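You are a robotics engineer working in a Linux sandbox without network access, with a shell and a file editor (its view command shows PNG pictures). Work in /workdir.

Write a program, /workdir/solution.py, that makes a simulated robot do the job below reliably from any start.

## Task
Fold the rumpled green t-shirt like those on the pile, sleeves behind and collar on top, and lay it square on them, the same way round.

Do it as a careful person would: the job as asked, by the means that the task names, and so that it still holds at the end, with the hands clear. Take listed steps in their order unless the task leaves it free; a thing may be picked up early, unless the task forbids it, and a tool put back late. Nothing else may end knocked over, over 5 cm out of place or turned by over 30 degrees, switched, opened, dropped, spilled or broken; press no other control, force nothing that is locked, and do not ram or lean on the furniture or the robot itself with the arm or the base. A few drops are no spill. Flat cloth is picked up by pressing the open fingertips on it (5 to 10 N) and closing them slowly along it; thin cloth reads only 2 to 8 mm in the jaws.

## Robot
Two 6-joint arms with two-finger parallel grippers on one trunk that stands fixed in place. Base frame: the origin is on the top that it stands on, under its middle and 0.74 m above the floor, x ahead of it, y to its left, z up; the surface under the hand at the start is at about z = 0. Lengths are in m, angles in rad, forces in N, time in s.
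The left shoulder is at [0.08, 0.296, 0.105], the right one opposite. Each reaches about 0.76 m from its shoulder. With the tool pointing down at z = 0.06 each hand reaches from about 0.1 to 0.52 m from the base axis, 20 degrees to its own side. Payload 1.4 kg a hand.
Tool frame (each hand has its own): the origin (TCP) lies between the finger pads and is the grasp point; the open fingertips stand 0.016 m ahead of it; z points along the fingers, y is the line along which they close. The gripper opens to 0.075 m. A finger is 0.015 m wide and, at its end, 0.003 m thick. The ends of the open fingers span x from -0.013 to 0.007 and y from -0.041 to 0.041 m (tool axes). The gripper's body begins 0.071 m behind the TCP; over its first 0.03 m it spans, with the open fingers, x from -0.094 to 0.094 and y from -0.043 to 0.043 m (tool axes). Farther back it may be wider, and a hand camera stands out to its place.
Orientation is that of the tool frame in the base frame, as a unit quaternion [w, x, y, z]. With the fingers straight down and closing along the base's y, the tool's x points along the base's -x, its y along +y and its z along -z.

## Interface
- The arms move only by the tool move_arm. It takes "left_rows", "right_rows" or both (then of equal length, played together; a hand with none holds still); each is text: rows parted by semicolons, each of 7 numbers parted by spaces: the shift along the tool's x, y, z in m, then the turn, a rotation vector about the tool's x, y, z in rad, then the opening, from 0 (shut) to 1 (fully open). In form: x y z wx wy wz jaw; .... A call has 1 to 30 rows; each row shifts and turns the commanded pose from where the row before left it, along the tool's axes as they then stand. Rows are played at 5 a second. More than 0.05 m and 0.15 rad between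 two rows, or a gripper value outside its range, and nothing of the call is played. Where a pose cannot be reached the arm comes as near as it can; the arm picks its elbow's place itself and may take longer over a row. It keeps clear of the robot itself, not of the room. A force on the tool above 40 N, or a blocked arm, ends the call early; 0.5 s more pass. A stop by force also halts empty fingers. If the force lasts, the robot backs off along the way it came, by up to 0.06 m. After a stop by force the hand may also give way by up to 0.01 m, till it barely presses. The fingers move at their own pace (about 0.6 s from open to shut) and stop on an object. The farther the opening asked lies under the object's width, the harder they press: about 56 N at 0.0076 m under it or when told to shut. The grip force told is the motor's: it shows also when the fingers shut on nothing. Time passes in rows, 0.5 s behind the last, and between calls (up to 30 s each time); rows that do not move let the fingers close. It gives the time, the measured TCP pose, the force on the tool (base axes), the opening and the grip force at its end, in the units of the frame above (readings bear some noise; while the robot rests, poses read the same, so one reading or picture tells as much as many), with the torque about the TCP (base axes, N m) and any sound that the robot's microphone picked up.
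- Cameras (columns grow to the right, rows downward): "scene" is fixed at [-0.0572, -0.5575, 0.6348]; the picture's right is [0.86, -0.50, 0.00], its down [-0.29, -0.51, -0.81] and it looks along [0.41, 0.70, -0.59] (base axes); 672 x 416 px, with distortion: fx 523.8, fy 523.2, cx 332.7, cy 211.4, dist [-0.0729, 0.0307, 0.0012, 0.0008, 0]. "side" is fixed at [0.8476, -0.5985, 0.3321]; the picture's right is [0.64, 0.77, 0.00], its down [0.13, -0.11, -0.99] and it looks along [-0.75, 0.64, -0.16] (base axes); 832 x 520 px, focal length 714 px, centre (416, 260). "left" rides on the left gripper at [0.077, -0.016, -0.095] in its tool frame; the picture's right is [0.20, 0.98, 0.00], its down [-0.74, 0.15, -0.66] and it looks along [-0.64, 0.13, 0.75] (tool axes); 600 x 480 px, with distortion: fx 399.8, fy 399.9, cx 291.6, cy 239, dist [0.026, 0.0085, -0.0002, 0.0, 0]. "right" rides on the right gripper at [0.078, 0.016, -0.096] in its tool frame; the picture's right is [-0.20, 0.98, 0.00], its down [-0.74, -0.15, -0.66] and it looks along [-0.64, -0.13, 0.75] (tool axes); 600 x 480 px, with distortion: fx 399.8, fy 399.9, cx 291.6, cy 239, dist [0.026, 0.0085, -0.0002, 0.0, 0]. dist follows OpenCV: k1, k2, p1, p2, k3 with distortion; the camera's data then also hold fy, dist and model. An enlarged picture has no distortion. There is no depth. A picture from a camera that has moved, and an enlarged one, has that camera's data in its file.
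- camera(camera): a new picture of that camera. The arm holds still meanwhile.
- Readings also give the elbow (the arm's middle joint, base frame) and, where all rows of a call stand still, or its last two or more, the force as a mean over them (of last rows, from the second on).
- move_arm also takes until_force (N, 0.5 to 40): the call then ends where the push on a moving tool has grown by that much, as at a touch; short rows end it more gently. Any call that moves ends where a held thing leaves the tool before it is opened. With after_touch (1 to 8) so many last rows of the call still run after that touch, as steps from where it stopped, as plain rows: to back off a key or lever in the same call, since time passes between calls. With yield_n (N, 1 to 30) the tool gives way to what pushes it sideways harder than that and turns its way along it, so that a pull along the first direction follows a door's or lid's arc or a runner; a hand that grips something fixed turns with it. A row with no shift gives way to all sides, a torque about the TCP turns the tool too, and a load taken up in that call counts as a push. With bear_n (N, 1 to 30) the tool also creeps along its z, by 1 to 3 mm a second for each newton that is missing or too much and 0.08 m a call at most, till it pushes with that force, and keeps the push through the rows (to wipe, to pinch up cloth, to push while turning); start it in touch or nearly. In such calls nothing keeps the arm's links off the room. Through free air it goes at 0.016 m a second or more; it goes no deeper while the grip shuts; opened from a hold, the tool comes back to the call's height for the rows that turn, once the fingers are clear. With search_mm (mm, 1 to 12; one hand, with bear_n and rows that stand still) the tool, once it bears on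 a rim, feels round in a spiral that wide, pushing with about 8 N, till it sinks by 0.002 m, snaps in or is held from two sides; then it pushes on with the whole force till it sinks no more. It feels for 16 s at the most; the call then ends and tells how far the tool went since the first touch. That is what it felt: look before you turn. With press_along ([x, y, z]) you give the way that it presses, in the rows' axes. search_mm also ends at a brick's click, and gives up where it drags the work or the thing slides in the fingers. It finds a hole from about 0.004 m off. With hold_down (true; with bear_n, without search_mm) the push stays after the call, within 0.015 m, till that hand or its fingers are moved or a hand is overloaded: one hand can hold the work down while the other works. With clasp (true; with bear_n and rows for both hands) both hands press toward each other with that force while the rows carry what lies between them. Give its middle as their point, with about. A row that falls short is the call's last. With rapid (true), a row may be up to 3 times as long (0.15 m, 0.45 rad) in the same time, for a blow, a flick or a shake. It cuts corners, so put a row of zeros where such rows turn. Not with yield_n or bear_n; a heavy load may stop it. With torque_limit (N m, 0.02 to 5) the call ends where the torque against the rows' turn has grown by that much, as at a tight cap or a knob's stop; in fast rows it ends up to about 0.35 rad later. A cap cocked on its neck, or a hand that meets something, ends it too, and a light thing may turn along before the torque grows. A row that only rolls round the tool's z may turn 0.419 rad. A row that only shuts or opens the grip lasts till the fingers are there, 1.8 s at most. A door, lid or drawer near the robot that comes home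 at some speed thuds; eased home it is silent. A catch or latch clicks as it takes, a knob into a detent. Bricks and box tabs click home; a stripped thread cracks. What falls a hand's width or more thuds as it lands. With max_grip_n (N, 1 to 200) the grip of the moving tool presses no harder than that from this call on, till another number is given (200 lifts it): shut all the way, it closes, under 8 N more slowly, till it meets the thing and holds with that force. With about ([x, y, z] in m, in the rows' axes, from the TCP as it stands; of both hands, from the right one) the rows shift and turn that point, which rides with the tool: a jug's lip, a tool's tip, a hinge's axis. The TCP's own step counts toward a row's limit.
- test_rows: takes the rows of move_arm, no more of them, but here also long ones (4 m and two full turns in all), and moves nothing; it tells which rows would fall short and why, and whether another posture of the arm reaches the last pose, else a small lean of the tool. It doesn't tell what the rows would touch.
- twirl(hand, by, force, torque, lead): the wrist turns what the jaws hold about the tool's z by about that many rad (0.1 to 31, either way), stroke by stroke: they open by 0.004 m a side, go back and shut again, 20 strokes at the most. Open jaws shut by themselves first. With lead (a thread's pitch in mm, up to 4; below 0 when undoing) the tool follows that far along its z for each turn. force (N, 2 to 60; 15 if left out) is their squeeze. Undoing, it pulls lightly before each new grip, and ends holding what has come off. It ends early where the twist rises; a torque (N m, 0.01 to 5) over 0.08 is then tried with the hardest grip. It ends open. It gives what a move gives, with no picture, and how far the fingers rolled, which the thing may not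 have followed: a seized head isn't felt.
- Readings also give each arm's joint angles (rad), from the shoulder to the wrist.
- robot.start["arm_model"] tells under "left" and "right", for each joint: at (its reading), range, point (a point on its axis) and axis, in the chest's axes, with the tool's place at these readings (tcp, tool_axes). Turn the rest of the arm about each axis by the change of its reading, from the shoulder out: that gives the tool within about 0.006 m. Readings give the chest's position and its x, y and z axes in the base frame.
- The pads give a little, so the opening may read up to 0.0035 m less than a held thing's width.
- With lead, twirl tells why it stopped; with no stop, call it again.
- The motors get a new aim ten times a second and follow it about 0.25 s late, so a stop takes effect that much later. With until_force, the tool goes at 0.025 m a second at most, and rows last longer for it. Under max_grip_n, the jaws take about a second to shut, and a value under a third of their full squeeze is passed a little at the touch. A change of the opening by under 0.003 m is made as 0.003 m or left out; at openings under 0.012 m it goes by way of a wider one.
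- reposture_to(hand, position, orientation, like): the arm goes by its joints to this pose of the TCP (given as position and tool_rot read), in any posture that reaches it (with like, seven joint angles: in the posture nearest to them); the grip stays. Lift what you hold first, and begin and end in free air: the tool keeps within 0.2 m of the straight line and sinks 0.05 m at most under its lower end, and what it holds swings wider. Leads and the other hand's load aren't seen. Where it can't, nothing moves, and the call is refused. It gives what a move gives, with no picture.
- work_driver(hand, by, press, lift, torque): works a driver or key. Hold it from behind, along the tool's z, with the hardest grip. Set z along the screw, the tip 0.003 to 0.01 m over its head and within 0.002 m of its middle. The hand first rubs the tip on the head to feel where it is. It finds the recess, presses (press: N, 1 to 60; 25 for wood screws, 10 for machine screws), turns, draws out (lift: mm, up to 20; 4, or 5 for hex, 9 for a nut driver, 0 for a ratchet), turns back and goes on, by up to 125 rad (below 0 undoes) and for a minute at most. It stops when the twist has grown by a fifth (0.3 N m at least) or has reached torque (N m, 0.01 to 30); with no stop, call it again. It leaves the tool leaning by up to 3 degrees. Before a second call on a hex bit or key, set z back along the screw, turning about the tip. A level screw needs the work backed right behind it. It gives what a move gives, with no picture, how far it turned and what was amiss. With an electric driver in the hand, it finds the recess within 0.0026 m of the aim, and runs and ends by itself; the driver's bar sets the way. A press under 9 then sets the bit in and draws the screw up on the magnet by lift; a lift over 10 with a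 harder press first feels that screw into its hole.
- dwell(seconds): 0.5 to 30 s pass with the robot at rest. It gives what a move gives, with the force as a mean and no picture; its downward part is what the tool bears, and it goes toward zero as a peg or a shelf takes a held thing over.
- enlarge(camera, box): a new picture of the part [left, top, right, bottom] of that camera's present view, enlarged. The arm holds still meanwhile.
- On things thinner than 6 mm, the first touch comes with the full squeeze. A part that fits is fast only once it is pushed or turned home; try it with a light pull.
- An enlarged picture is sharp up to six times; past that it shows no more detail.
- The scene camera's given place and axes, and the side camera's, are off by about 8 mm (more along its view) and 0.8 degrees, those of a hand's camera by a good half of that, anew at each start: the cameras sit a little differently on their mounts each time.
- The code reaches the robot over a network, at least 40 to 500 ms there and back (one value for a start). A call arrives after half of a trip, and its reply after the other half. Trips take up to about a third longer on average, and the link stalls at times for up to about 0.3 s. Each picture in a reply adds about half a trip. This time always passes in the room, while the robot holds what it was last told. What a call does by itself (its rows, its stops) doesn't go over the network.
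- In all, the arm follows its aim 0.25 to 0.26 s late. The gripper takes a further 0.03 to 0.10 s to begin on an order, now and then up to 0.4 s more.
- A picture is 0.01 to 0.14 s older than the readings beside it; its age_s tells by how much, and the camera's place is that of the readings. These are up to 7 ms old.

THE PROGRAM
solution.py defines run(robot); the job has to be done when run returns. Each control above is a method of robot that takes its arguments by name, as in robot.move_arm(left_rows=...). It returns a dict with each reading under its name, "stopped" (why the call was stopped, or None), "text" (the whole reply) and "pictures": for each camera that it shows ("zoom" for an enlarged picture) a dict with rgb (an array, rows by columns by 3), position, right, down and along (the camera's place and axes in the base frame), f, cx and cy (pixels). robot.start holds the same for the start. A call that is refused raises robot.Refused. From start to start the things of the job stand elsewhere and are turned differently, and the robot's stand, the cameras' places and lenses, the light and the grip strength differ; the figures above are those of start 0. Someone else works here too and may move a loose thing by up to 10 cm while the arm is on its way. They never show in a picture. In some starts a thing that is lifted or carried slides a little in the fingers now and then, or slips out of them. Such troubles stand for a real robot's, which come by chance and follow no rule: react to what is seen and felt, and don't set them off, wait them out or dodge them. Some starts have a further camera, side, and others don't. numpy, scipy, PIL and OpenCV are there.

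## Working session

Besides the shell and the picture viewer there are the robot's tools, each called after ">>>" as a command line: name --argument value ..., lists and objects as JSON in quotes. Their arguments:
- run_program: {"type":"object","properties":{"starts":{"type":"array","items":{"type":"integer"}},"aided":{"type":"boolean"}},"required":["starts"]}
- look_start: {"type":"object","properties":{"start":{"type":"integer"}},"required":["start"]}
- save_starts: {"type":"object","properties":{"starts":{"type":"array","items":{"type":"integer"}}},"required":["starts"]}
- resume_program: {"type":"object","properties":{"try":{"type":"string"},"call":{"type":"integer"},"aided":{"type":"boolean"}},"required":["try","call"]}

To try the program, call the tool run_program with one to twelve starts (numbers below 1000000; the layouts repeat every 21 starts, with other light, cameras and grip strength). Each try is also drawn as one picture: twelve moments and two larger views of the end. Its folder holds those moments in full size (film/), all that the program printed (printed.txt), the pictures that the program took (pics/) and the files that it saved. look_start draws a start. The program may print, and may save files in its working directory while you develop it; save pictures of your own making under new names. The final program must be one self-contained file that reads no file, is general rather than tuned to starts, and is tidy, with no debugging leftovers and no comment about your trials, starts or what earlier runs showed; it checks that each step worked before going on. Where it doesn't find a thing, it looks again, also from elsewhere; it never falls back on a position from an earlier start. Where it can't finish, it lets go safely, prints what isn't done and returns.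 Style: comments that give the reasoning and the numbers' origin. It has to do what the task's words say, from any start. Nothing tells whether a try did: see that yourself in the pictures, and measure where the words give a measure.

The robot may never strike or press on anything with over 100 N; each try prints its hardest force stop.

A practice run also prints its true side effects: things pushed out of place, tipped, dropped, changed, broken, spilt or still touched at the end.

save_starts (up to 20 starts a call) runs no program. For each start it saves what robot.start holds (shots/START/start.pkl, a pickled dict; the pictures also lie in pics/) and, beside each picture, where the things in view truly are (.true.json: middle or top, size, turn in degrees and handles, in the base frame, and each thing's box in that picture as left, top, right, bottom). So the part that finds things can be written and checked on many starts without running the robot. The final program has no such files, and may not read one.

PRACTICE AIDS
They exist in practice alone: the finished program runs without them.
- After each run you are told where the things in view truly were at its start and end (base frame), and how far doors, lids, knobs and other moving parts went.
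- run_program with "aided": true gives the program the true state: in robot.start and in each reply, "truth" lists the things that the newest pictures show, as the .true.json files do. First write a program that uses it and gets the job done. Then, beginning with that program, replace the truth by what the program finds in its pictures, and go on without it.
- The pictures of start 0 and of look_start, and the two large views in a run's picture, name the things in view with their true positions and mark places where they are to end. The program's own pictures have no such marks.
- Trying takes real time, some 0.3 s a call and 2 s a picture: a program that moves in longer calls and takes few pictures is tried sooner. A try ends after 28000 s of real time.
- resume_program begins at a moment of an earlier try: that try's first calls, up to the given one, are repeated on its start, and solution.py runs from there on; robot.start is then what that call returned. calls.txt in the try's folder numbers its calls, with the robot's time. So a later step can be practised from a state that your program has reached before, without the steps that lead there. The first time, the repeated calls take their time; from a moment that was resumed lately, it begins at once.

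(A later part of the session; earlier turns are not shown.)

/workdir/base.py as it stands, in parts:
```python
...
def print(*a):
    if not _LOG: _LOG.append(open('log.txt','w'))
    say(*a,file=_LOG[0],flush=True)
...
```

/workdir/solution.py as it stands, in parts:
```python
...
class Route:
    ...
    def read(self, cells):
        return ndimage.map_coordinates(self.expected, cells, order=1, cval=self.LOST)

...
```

View /workdir/v/a.png

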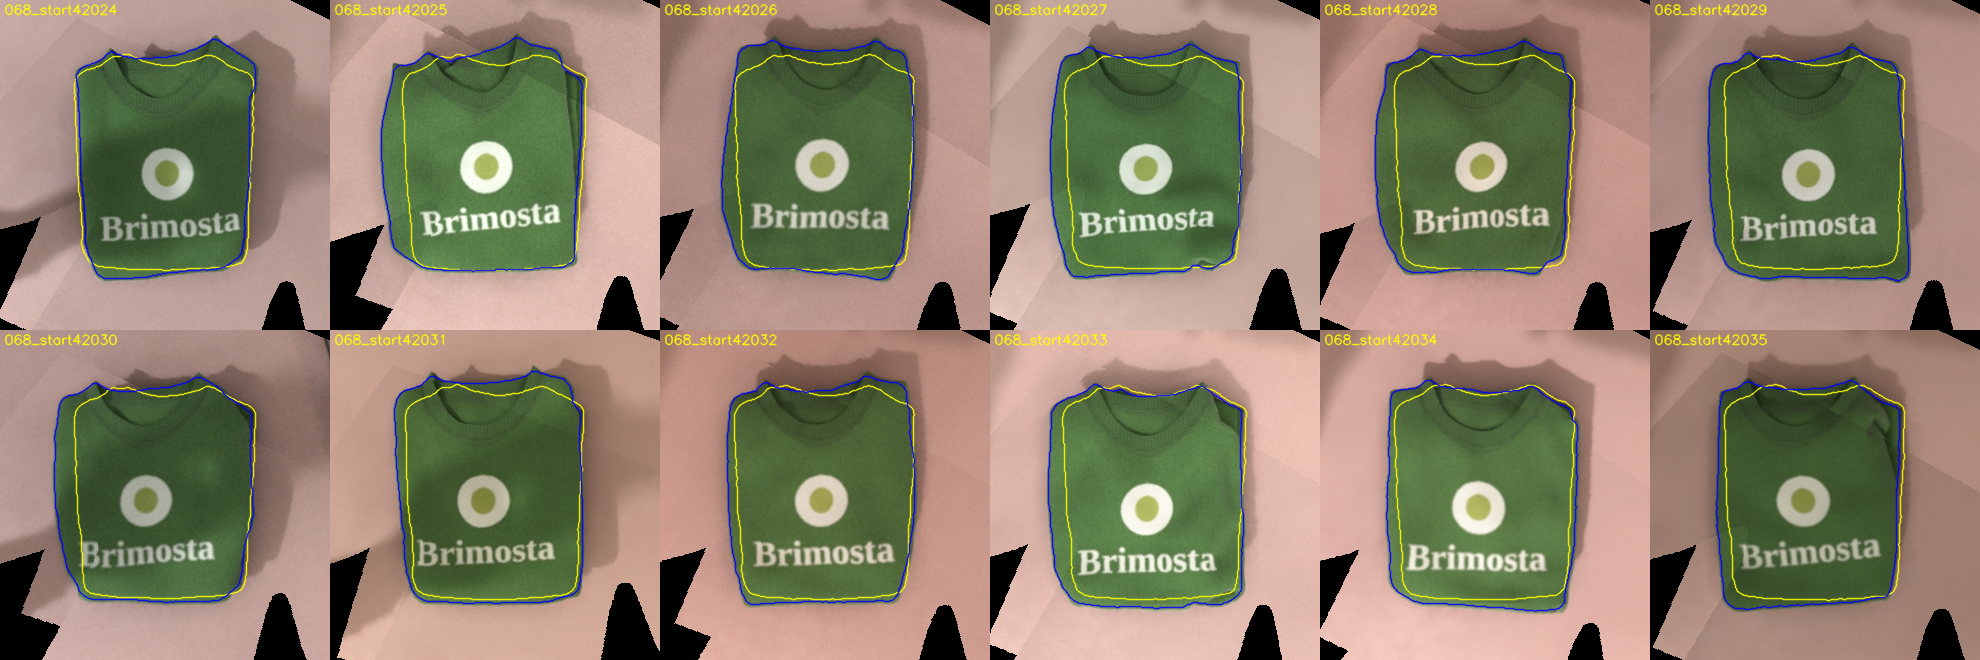

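View /workdir/v/b.png

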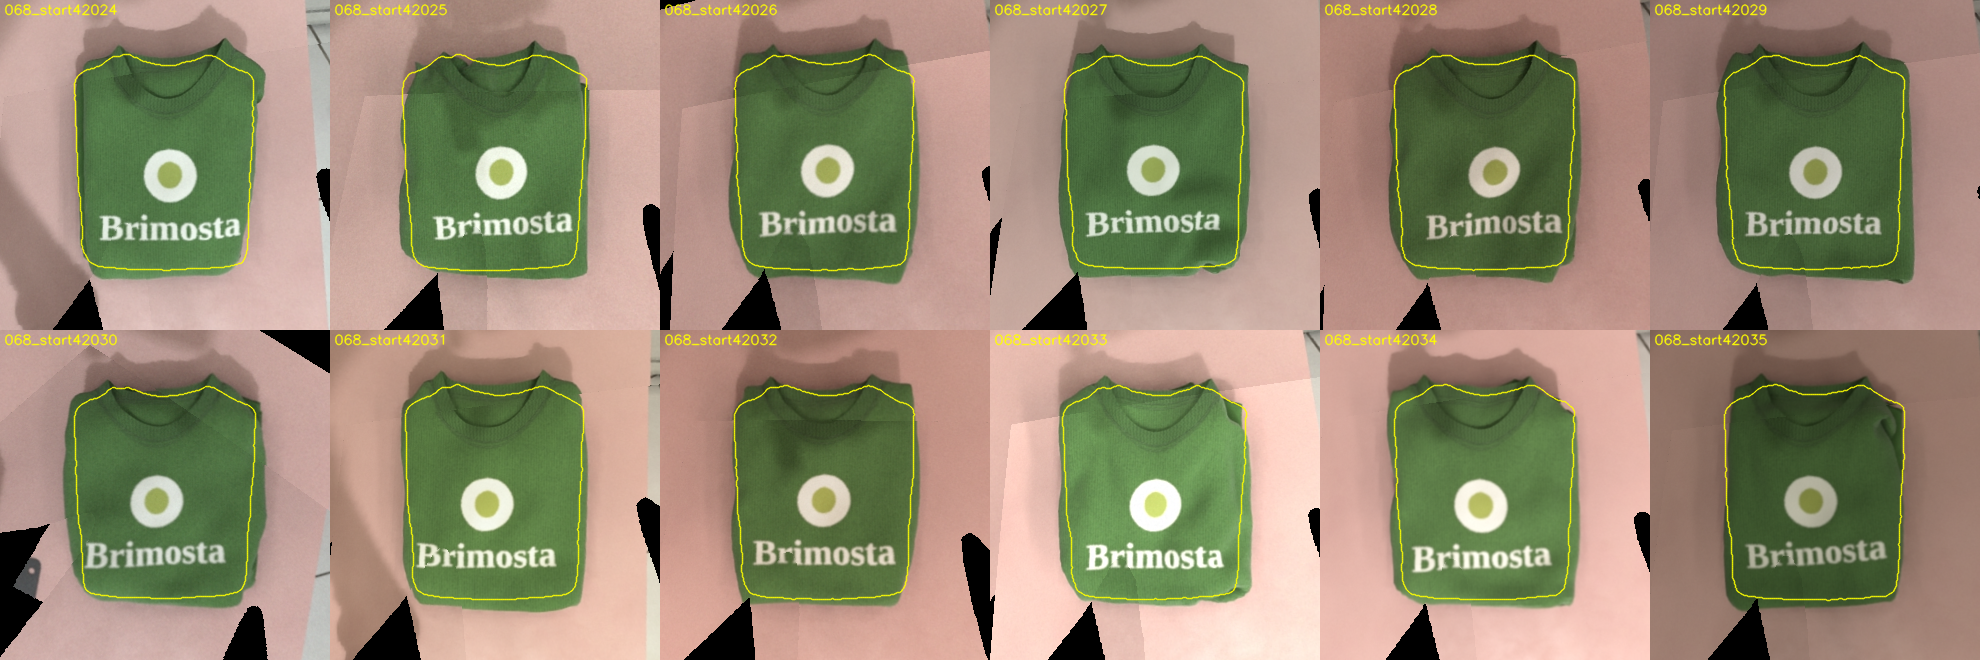

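```bash
cd /workdir && cmp solution.py keep/final_066.py && sed -n 420,905p solution.py
```

```text
            way = rays @ axes.T
            cast.append(place + way * (z - place[2]) / np.minimum(way[:, 2:], -1e-3))
        normals = np.cross(cast[1] - cast[0], UP)
        return cast[0], normals / (np.linalg.norm(normals, axis=1, keepdims=True) + 1e-12)


def pair_up(points, normals, others, other_normals, reach):
    """Indices of outline points that lie within reach of each other and face the same way."""
    if len(points) == 0 or len(others) == 0:
        return np.zeros(0, int), np.zeros(0, int)
    tree = cKDTree(np.c_[others, reach * other_normals])
    distance, nearest = tree.query(np.c_[points, reach * normals])
    near = np.flatnonzero(distance < reach)
    return near, nearest[near]


def calibrate(views, arms_known=False):
    """Find the joints' offsets and the cameras' mounts that make all views' outlines agree.

    Once the arms are known, only each view's own slack is sought.
    Returns for each view the share of its outline that other views confirm within 4 mm.
    """
    arms = list(dict.fromkeys(view.arm for view in views))
    first_play = 12 * len(arms)
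    # What to expect: joints 2 degrees off, mounts 0.5 degrees and 3 mm, as the robot's
    # description has it; a posture's own slack is a fraction of that.
    spread = np.r_[np.tile([0.04] * 6 + [0.008] * 3 + [0.004] * 3, len(arms)),
                   np.tile([0.008] * 3 + [0.002] * 3, len(views))]
    x, sought = np.zeros(len(spread)), slice(first_play if arms_known else 0, None)
    if arms_known:
        x[:first_play] = np.ravel([(arm.offset, arm.mount) for arm in arms])
    for reach in np.r_[np.geomspace(0.03 if arms_known else 0.08, 0.004, 14), 0.004, 0.004]:
        for i, arm in enumerate(arms):
            arm.offset, arm.mount = x[12 * i:12 * i + 6], x[12 * i + 6:12 * i + 12]
        outlines, slopes = [], []
        prior = np.diag(spread ** -2)
        for k, view in enumerate(views):
            own = slice(first_play + 6 * k, first_play + 6 * k + 6)
            view.play = x[own]
            tcp, rot, joints, hinges = view.arm.chain(view.readings + view.arm.offset)
            place = view.camera()[0]
            # How the camera turns and shifts with each unknown.
            motion = np.zeros((6, len(x)))
            i = 12 * arms.index(view.arm)
            motion[:, i:i + 6] = np.r_[hinges.T, np.cross(hinges, place - joints).T]
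            motion[:3, i + 6:i + 9] = motion[3:, i + 9:i + 12] = rot
            motion[:, own] = np.eye(6)
            motion[3:, own][:, :3] = np.cross(np.eye(3), place - tcp).T
            # The fingertips themselves are only some millimetres off.
            tip = np.zeros((3, len(x)))
            tip[:, i:i + 6] = np.cross(hinges, tcp - joints).T
            prior += tip.T @ tip / (0.008 ** 2 * len(views))
            points, normals = view.outline()
            ray = points - place
            # A ray's foot slides along the ray to stay on the table.
            felt = normals - UP * ((normals * ray).sum(1) / ray[:, 2])[:, None]
            outlines.append((points, normals))
            slopes.append(np.c_[np.cross(ray, felt), felt] @ motion)
        normal, gradient = prior, prior @ x
        for i, arm in enumerate(arms):
            view = next(view for view in views if view.arm is arm)
            miss = view.fingertip_miss(arm.mount)
            slope = np.zeros((4, len(x)))
            for k, nudge in enumerate(1e-4 * np.eye(6)):
                slope[:, 12 * i + 6 + k] = (view.fingertip_miss(arm.mount + nudge) - miss) / 1e-4
            normal += slope.T @ slope / 2 ** 2   # a tip is found to 2 pixels
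            gradient += slope.T @ miss / 2 ** 2
        confirmed = [np.zeros(len(points), bool) for points, _ in outlines]
        for a, b in zip(*np.triu_indices(len(views), 1)):
            i, j = pair_up(*outlines[a], *outlines[b], reach)
            miss = ((outlines[a][0][i] - outlines[b][0][j]) * outlines[b][1][j]).sum(1)
            # Neighbouring points err alike, so each counts for little.
            weight = 0.3 / len(views) / ((reach / 4) ** 2 + miss ** 2)
            slope = slopes[a][i] - slopes[b][j]
            normal += slope.T @ (slope * weight[:, None])
            gradient += slope.T @ (miss * weight)
            confirmed[a][i] = confirmed[b][j] = True
        x[sought] -= np.linalg.solve(normal[sought, sought], gradient[sought])
    return np.array([c.mean() if len(c) else 0.0 for c in confirmed])


# ---------------------------------------------------------------- mapping

CELL = 0.002                                  # the map's grain
MAP_X, MAP_Y = (-0.06, 0.80), (-0.72, 0.52)   # all that the arms reach


class Map:
    """Views merged on the level z, as seen from straight above."""

    def __init__(self, views, z=CLOTH_Z):
        x, y = np.meshgrid(np.arange(*MAP_X, CELL), np.arange(*MAP_Y, CELL), indexing="ij")
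        self.points = np.stack([x, y, np.full_like(x, z)], -1)
        cloth, table = np.zeros((2, *x.shape), bool)
        pale = np.zeros(x.shape)
        for view in views:
            pixels = view.project(self.points).astype(np.float32)
            layers = np.dstack([view.cloth, view.table, view.clear, view.pale]).astype(np.float32)
            layers = cv2.remap(layers, pixels, None, cv2.INTER_LINEAR)
            cloth |= layers[..., 0] > 0.5
            table |= layers[..., 1] > 0.5
            # The steepest view of a spot shows best whether it is printed on.
            ray = self.points - view.camera()[0]
            weight = (layers[..., 2] > 0.5) * (ray[..., 2] ** 2 / (ray ** 2).sum(-1)) ** 8
            pale += weight * (layers[..., 3] - 0.4)
        self.table, self.pale = table, pale > 0
        # What stands up hides the table behind it from one view, but not from another.
        self.cloth = ndimage.binary_fill_holes(ndimage.binary_opening(cloth & ~table, iterations=2))

    def pieces(self):
        """The masks of the pieces of cloth over 100 cm2, the largest first."""
        labels = ndimage.label(self.cloth)[0]
        masks = [labels == k for k in 1 + np.argsort(-np.bincount(labels.ravel())[1:])[:4]]
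        masks = [mask for mask in masks if mask.sum() * CELL ** 2 > 0.01]
        if not masks:
            raise Trouble("no cloth is in sight")
        return masks

    def middle(self, mask):
        return self.points[mask].mean(0)

    def print_on(self, mask):
        """The points of the white print on a piece of cloth, whose blurred rim is left out."""
        return self.points[ndimage.binary_erosion(mask, iterations=4) & self.pale]

    def outline(self, mask):
        """The points of the mask's outline, anticlockwise, one every CELL."""
        found = cv2.findContours(mask.astype(np.uint8), cv2.RETR_EXTERNAL, cv2.CHAIN_APPROX_NONE)
        cols, rows = max(found[0], key=len)[:, 0].T
        line = ndimage.gaussian_filter1d(self.points[rows, cols, :2], 1.5, axis=0, mode="wrap")
        line = line @ [1, 1j]
        if (np.conj(line) * np.roll(line, -1)).imag.sum() < 0:
            line = line[::-1]
        line = evenly(np.r_[line, line[0]])
        return np.c_[line.real, line.imag, np.zeros(len(line))]

    def differs(self, newer, point):
        """Whether a newer map shows the cloth's edge elsewhere within 0.09 m of the point."""
        # Folds that stand up seem to shift between views, and most of all over the table.
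        gone = newer.table & ndimage.binary_erosion(self.cloth, iterations=8)
        come = newer.cloth & ndimage.binary_erosion(self.table, iterations=18)
        near = np.linalg.norm(self.points - point, axis=-1) < 0.09
        return ((gone | come) & near).sum() * CELL ** 2 > 0.0008


def evenly(line):
    """A line of complex numbers, sampled once every CELL."""
    length = np.r_[0, np.cumsum(np.abs(np.diff(line)))]
    return np.interp(np.arange(0, length[-1], CELL), length, line)


class Frame:
    """A place and a heading on the table; frame(s, t) lies s ahead of it and t to its left."""

    def __init__(self, origin, yaw):
        self.origin, self.yaw = vec(origin[0], origin[1], 0), wrap(yaw)
        self.place = complex(origin[0], origin[1])

    def __call__(self, s, t=0.0, z=0.0):
        return self.origin + s * along(self.yaw) + t * along(self.yaw + 90) + z * UP

    def local(self, points):
        return (points - self.origin) @ turn(np.radians(self.yaw) * UP)

    def near(self, other, metres, degrees):
        return (np.linalg.norm(self.origin - other.origin) < metres
                and abs(wrap(self.yaw - other.yaw)) < degrees)


def match(outline, corners, accept=lambda frame: True):
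    """Where a stretch of the outline runs most like the line through corners [(s, t), ...].

    Returns the frame of those corners and the mean miss.
    """
    shape = evenly(np.array(corners) @ [1, 1j])
    line = outline @ [1, 1j, 0]
    stretches = line[(np.arange(len(line))[:, None] + np.arange(len(shape))) % len(line)]
    centred = stretches - stretches.mean(1, keepdims=True)
    spin = np.exp(1j * np.angle(centred @ np.conj(shape - shape.mean())))
    miss = np.abs(centred - spin[:, None] * (shape - shape.mean())).mean(1)
    for k in np.argsort(miss):
        origin = stretches[k].mean() - spin[k] * shape.mean()
        frame = Frame((origin.real, origin.imag), np.degrees(np.angle(spin[k])))
        if accept(frame):
            return frame, miss[k]
    return None, np.inf


# ---------------------------------------------------------------- the shirt and its pile

# The things' own measures. On the shirt, s runs toward the collar and t to the left of that.
HALF_WIDTH = 0.16                                          # of the shirt's body
LENGTH, PEAK_T = 0.432, 0.052                              # s and t of the collar's two peaks
NECKLINE = 0.014                                           # the neck's edge is this much lower
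PILE_LENGTH, PILE_WIDTH, PILE_TOP = 0.229, 0.189, 0.042
LEAST_PRINT = 250                                          # map cells: a fifth of the print
# The outline from a collar peak along the shoulder and round the sleeve to the armpit.
SHOULDER = [(0, 0), (-0.009, 0.007), (-0.040, 0.0975), (-0.097, 0.203), (-0.186, 0.154),
            (-0.175, 0.118)]

# Where the shirt is hung by its shoulders. What hangs outside a grip curls and may be laid as a
# pleat, so the right hand takes the sleeve's seam; the left one has no room to go as far out.
GRIP_S, GRIP_T = 0.368, {"left": 0.132, "right": -0.153}

# Where the work is laid: in the strip that both hands reach, lengthwise, the collar to the left.
FLAT = Frame((0.275, -0.175), 78)     # the spread shirt's hem
HALVED = Frame((0.337, -0.035), 75)   # the halved shirt's fold
BENCH = Frame((0.385, -0.228), 79)    # the pile's middle while the shirt is laid on it


def reach(outline, t):
    """How far ahead an outline of points (s, t) reaches on the line t."""
    return outline[np.abs(outline[:, 1] - t) < 1.5 * CELL, 0].max(initial=0)


class Lay:
    """How the shirt lies once it has been laid lengthwise, flat or halved.

    Its frame is at the middle of the straight end, the hem or the fold, and faces the collar;
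    the collar's middle lies `neck` to the left, its peaks `length` ahead, the print at `chest`.
    """

    def __init__(self, scene):
        piece = scene.pieces()[0]
        outline, printed = scene.outline(piece), scene.print_on(piece)
        self.halved = np.ptp(FLAT.local(outline)[:, 0]) < 0.33
        sides = 0.03 if self.halved else 0.16   # how far the sides run before a sleeve hides them
        # The map's scale is only good to a few per cent, so a slightly wider body is tried too.
        fits = [match(outline, [(sides, t), (0, t), (0, -t), (sides, -t)],
                      lambda found: found.near(FLAT, 0.3, 25))
                for t in (HALF_WIDTH, HALF_WIDTH + 0.005)]
        frame, self.miss = min(fits, key=lambda fit: fit[1])
        if self.miss > 0.014 or len(printed) < LEAST_PRINT:
            raise Trouble("the shirt does not lie as it was laid")
        if self.halved:   # the fold's corners are rounded: its middle part tells the direction
            s, t, _ = frame.local(outline).T
            end = (s < 0.03) & (np.abs(t) < HALF_WIDTH - 0.03)
            slope, ahead = np.polyfit(t[end], s[end], 1)
            frame = Frame(frame(ahead), frame.yaw - np.degrees(slope))
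        self.frame, self.outline = frame, frame.local(outline)
        self.chest = frame.local(printed).mean(0)
        # The collar's peaks stand 0.012 m out of the edge 0.025 m to either side of them.
        necks = np.arange(-0.03, 0.031, 0.002)
        edge = np.array([[[reach(self.outline, neck + side * (PEAK_T + aside)) for side in (1, -1)]
                          for aside in (-0.025, 0, 0.025)] for neck in necks]).mean(2)
        peaks = edge @ [-0.5, 1, -0.5]
        best = peaks.argmax()
        self.neck, self.length, self.peaks = necks[best], edge[best, 1], peaks[best]


def flat_fault(scene):
    """Under 1 if the shirt lies flat; a pleat shows as a narrow or crooked body."""
    try:
        lay = Lay(scene)
    except Trouble:
        return np.inf
    return np.inf if lay.halved else lay.miss / 0.008


def half_fault(scene):
    """Under 1 if it lies halved: fold straight, about the pile's length, collar over the hem."""
    try:
        lay = Lay(scene)
    except Trouble:
        return np.inf
    return max(lay.miss / 0.008, abs(lay.length - PILE_LENGTH) / 0.021, 2 - lay.peaks / 0.005)


def find_shoulders(scene):
    """Where to take the shirt: the points GRIP_S, GRIP_T on its two shoulders."""
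    outline = scene.outline(scene.pieces()[0])
    points, misses = {}, []
    for h in HANDS:
        peak, miss = match(outline, [(s, SIDE[h] * t) for s, t in SHOULDER[::SIDE[h]]])
        points[h] = peak(GRIP_S - LENGTH, GRIP_T[h] - SIDE[h] * PEAK_T)
        misses.append(miss)
    span = np.linalg.norm(points["left"] - points["right"])
    if max(misses) < 0.004 and 0.16 < span < 0.31:
        return points
    # Once the shirt has been laid its sleeves are drawn in, but the print shows its middle line.
    printed = scene.print_on(scene.pieces()[0])
    if len(printed) < LEAST_PRINT:
        raise Trouble("the shirt's shoulders cannot be made out")
    chest = Frame(printed.mean(0), FLAT.yaw)
    # The grips lie 0.02 m inside the edge; more than 0.1 m from the print, that would be the hem's.
    return {h: chest(min(reach(chest.local(outline), GRIP_T[h]) - 0.02, 0.1), GRIP_T[h])
            for h in HANDS}


def find_rectangle(outline, near_yaw=None):
    """The frame and size of a roughly rectangular outline, by the middle parts of its sides."""
    centre, size, angle = cv2.minAreaRect(outline[:, :2].astype(np.float32))
    frame = Frame(centre, angle + 90 * (size[1] > size[0]) if near_yaw is None else near_yaw)
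    for _ in range(4):
        distances, slopes = [], []
        for side in range(4):
            out, across, _ = Frame(frame.origin, frame.yaw + 90 * side).local(outline).T
            middle = (out > 0) & (np.abs(across) < 0.6 * np.abs(across).max())
            slope, distance = np.polyfit(across[middle], out[middle], 1)
            distances.append(distance)
            slopes.append(slope)
        ahead, left, behind, right = distances
        frame = Frame(frame((ahead - behind) / 2, (left - right) / 2),
                      wrap(frame.yaw - np.degrees(np.arctan(np.mean(slopes)))))
    return frame, ahead + behind, left + right


# ---------------------------------------------------------------- planning pushes

WALL, EDGE = 0.395, -0.195  # from the pile's own place: the wall ahead, the table's edge aside
RUN_UP = 0.04               # a push begins this far behind the pile
# Degrees of turn in a metre of pushing, at the most; the long edges give the longer lever.
CURVE = {-90: 320, 90: 320, 0: 180, 180: 110}
# How far behind the middle, as seen from above, the fingers meet the pile: about half its width or
# length, but the shirt's upper fold bulges to the left and hides that side.
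BEHIND = {-90: 0.086, 90: 0.093, 0: 0.117, 180: 0.114}


def unit(degrees):
    return np.exp(1j * np.radians(degrees))


class Push:
    """A push on one edge of the pile, `facing` degrees from the way that its collar points.

    The fingers are too slippery to push askew: the pile goes square to that edge while it turns.
    Places are complex numbers here, and places and yaws may be whole arrays.
    """

    def __init__(self, facing, camera_first, length, curve):
        self.facing, self.length, self.curve = facing, length, curve * CURVE[facing]
        # The fingers are upright on the camera's side and slope on the other. To push with that
        # one the hand leans back as far as the camera, which then nears the table, allows; the
        # fingertips' leading corner then stands 0.012 m ahead and as much higher.
        self.roll, self.lean = (180, 5) if camera_first else (0, 36)
        ahead, self.clearance = (0.002, 0.005) if camera_first else (0.012, 0.003)
        # Off the middle, the push turns the pile. Both fingers, 0.04 m from the hand's middle,
        # stay 0.02 m inside its corners.
        # On a short edge that lever is small, and the hand has to be turned a little ahead.
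        breadth, lead = (PILE_LENGTH, 1) if facing % 180 else (PILE_WIDTH, 5)
        aside = np.clip(1.4 * curve, -1, 1)
        self.contact = complex(-BEHIND[facing] - ahead, -aside * (breadth / 2 - 0.06))
        self.roll += aside * lead
        # Each push brings errors of its own, and more so a long one, or one with the slope.
        self.effort = 1 + length / 0.2 + 0.2 * (not camera_first)

    def moved(self, place, yaw, far):
        """The pile's place and yaw once it has gone this far."""
        spin = self.curve * max(far, 0)
        return place + far * np.sinc(spin / 360) * unit(yaw + self.facing + spin / 2), yaw + spin

    def way(self, place, yaw, step):
        """The fingertips' place and the hand's yaw, step by step from the start of the run-up."""
        for far in np.linspace(-RUN_UP, self.length, 2 + int((RUN_UP + self.length) / step)):
            middle, facing = self.moved(place, yaw, far)
            facing = facing + self.facing
            yield middle + self.contact * unit(facing), facing + self.roll


def pushes(lengths, curves):
    return [Push(*kind) for kind in product(CURVE, (True, False), lengths, curves)]


class Route:
    """Chooses the pushes that bring the pile home, and keeps it clear of dead ends on the way.

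    For a grid of places and yaws it works out how much effort is still to be expected from there.
    """

    GRAIN = vec(0.015, 0.015, 5)      # of x, y and yaw
    SCATTER = vec(0.009, 0.009, 3.5)  # of where a push leaves the pile
    LOST = 30                         # counts for a pile that cannot be brought home

    def __init__(self, arm, home, start):
        self.foot, self.home, self.home_yaw = complex(*arm.foot[:2]), home.place, home.yaw
        ends = [(*frame.origin[:2], frame.yaw) for frame in (home, start)]
        self.corner, margin = np.min(ends, 0) - 7 * self.GRAIN, 8 * self.GRAIN
        x, y, yaw = np.ix_(*map(np.arange, self.corner, np.max(ends, 0) + margin, self.GRAIN))
        place, options = x + 1j * y, []
        for push in pushes((0.04, 0.06, 0.085, 0.115, 0.15, 0.2, 0.26), (-1, -0.5, 0, 0.5, 1)):
            able = self.able(push, place, yaw)
            options.append((push.effort, able, self.cells(push, place, yaw)[:, able]))
        left = self.miss(place, yaw)
        for _ in range(7):   # each round looks one push farther ahead
            self.expected = ndimage.gaussian_filter(left, self.SCATTER / self.GRAIN, mode="nearest")
            for effort, able, cells in options:
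                left[able] = np.minimum(left[able], effort + self.read(cells))

    def miss(self, place, yaw):
        """What it counts to leave the pile here: 0.015 m or 10 degrees off equals one push."""
        return np.minimum(np.abs((place - self.home) / 0.015) ** 2
                          + ((yaw - self.home_yaw) / 10) ** 2, self.LOST)

    def able(self, push, place, yaw):
        """Whether the arm can make this push, clear of itself, the wall and the table's edge."""
        fine, lean = True, np.radians(push.lean)
        for tip, facing in push.way(place, yaw, 0.07):
            out, ahead = tip - self.foot, unit(facing)
            reach, roll = np.abs(out), np.angle(ahead / out)
            # The camera stands out behind the hand, the fingers' slopes stand 0.094 m out ahead,
            # and the wrist's motor 0.125 m outward; the last two lie 0.09 and 0.19 m up the hand.
            camera = out - ahead * (0.1 * np.cos(lean) + 0.12 * np.sin(lean))
            parts = (tip + ahead * (0.094 - 0.09 * np.sin(lean)),
                     tip + 0.125 * out / reach - ahead * 0.19 * np.sin(lean))
            fine = (fine & (reach > 0.2) & (np.abs(camera) > 0.13) & (np.abs(roll) < 1.9)
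                    & (np.abs(wrist_of(reach, 0, lean * np.cos(roll))) < 0.5)
                    & (((tip - self.home) / unit(self.home_yaw)).imag > EDGE + 0.02))
            for part in parts:
                fine &= ((part - self.home) / unit(self.home_yaw)).real < WALL - 0.02
        return fine

    def cells(self, push, place, yaw):
        place, yaw = push.moved(place, yaw, push.length)
        state = np.stack(np.broadcast_arrays(place.real, place.imag, yaw), -1)
        return np.moveaxis((state - self.corner) / self.GRAIN, -1, 0)

    def read(self, cells):
        return ndimage.map_coordinates(self.expected, cells, order=1, cval=self.LOST)

    def next_push(self, pile):
        """The best push from where the pile lies; None if it is best left there."""
        best, least = None, self.miss(pile.place, pile.yaw)
        for push in pushes(np.arange(0.035, 0.27, 0.01), np.linspace(-1, 1, 11)):
            effort = push.effort + self.read(self.cells(push, pile.place, pile.yaw)[:, None])[0]
            if effort < least and self.able(push, pile.place, pile.yaw):
                best, least = push, effort
        return best


# ---------------------------------------------------------------- the job

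# Postures, as joint angles; they serve both arms, whose joints are mirrored.
BACK = vec(0.3, -0.3, 1.7, 1.3, 1.57, 0.3)     # back and inward: a hand may start close to a wall
PARK = vec(-0.3, -0.6, 1.6, 1.4, 1.4, 0.6)     # drawn back, out of the other hand's way and view
NEAR = vec(0.1, -0.8, 1.75, 1.44, 0.8, 1.9)    # these two show the arm's half of the table
FAR = vec(0.35, -0.1, 1.15, 1.44, 0.95, 1.9)
# A joint's offset shows only if the joint turns between views, so these differ in all joints.
SURVEY_POSTURES = [NEAR, vec(0.22, -0.4, 1.42, 1.44, 0.85, 1.95),
                   vec(0.8, -0.4, 1.76, 1.45, 1.2, 0.6), vec(1.2, 0.1, 1.25, 1.44, 2.3, -1.95)]
# These are like the poses that pinch: the left hand's fingertips, yaw and lean.
SURVEY_POSES = [((0.3, 0.17, 0.135), -90, 0), ((0.22, 0.05, 0.135), -10, 0),
                ((0.33, 0.1, 0.09), -100, 10)]

# A pinched layer is doubled and reads 0.0014 m in the jaws. The wider the pinch, the more cloth
# it gathers. These are the pinches' openings, and the least that the left and right jaws may read.
LEAST_HELD = 0.0012
NARROW = 0.03, (0.0016, 0.0016)    # two layers at the shoulder's edge
MEDIUM = 0.045, (0.0022, 0.0022)   # two layers in the shirt's middle, where the hold is deeper
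WIDE = 0.055, (0.0039, 0.0022)     # four layers; beside the cross fold, two carry the others

# The way that lays the hanging shirt out, as s, z, and the left hand's greatest yaw and its tilt.
# The hem is trailed as it lands, and then the hands go down at 45 degrees, the way that hanging
# cloth lies down without sliding. The tilt holds the shoulder's edge up, which would be dragged
# under; the right hand, far out, leans that way already. The last 0.008 m draw the cloth taut.
LAY_PATH = [(-0.03, 0.41, -58, 0), (0.055, 0.342, -58, 0), (0.094, 0.30, -58, 0),
            (0.282, 0.109, 3, 28), (GRIP_S + 0.008, 0.015, 33, 28)]
# The cross fold lies this far below the print's middle: a little under half the shirt's length,
# so the collar's half covers the hem. The hem itself may lie curled and is no safe mark.
HALF_FOLD = 0.0755
# Its way, as s, z and the hands' tilt: up till both halves hang, then back and down as above.
HALF_PATH = [(0.10, 0.15, 15), (0.25, 0.22, 52), (0.20, 0.19, 48), (0.11, 0.135, 40),
             (0.008, 0.016, 28)]
# The side folds bulge by up to 0.01 m, so they are made that far inside the pile's edges.
SIDE_FOLD = 0.085
# Their way over the pile, as t, height and tilt: the right sleeve touches down and is laid out
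# to the right; with the pile's width still hanging, the hands turn back and lay that over it.
SIDE_PATH = [(0.07, 0.35, 52), (0.07, 0.310, 50), (-0.072, 0.167, 35), (-0.012, 0.143, 30),
             (0.037, 0.074, 35), (0.074, 0.022, 42)]


def overhead(arm, point):
    """The posture that holds the camera 0.4 m above a point, with a free view straight down."""
    # With these wrist angles the camera stands 0.128 m aside of the arm's plane and 0.34 m out,
    # and the 0.264 m upper arm tilts to carry it nearer or farther.
    out = (point - arm.foot)[:2]
    aside = np.arcsin(min(0.128 / np.linalg.norm(out), 0.8))
    tilt = np.arcsin(np.clip((np.linalg.norm(out) * np.cos(aside) - 0.34) / 0.264, -0.7, 0.6))
    swivel = np.radians(heading(out)) * arm.axes[0, 2] - aside
    return vec(swivel, tilt, 1.31 - tilt, 1.45, 1.15, 1.95)


class Job:
    def __init__(self, robot):
        self.hands = Hands(robot)
        self.arms = self.hands.arms
        self.home = self.pile = None   # where the pile belongs, and where it was last seen
```

```bash
cd /workdir && python - <<'E'
import ast,re,collections
s=open('solution.py').read(); t=ast.parse(s)
names=[n.name for n in ast.walk(t) if isinstance(n,(ast.FunctionDef,ast.ClassDef))]
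names+=[x.id for n in t.body if isinstance(n,ast.Assign) for tg in n.targets for x in ast.walk(tg) if isinstance(x,ast.Name)]
names+=[a.asname or a.name for n in t.body if isinstance(n,(ast.Import,ast.ImportFrom)) for a in n.names]
print('used once:',[n for n in set(names) if len(re.findall(r'\b'+n+r'\b',s))<2])
print([l.strip() for l in s.splitlines() if re.search(r'#.*\b(trial|tries|runs?|starts?|earlier|tested)\b',l)])
print([l.strip() for l in s.splitlines() if 'print(' in l])
E
ls runs/068_start42024 | head
```

```text
used once: ['__call__']
["# The things' own measures. On the shirt, s runs toward the collar and t to the left of that.", 'sides = 0.03 if self.halved else 0.16   # how far the sides run before a sleeve hides them', 'BACK = vec(0.3, -0.3, 1.7, 1.3, 1.57, 0.3)     # back and inward: a hand may start close to a wall', '# Up to where the hem hangs free, and round to the start of the lay. The left camera', '# The jaws close along the shirt, so that what they gather runs along the fold.']
['print("A step has to be done again:", trouble)', 'print(f"Not done: {undone}: {trouble}")']
calls.txt
film
film.png
pics
printed.txt
solution.py
```

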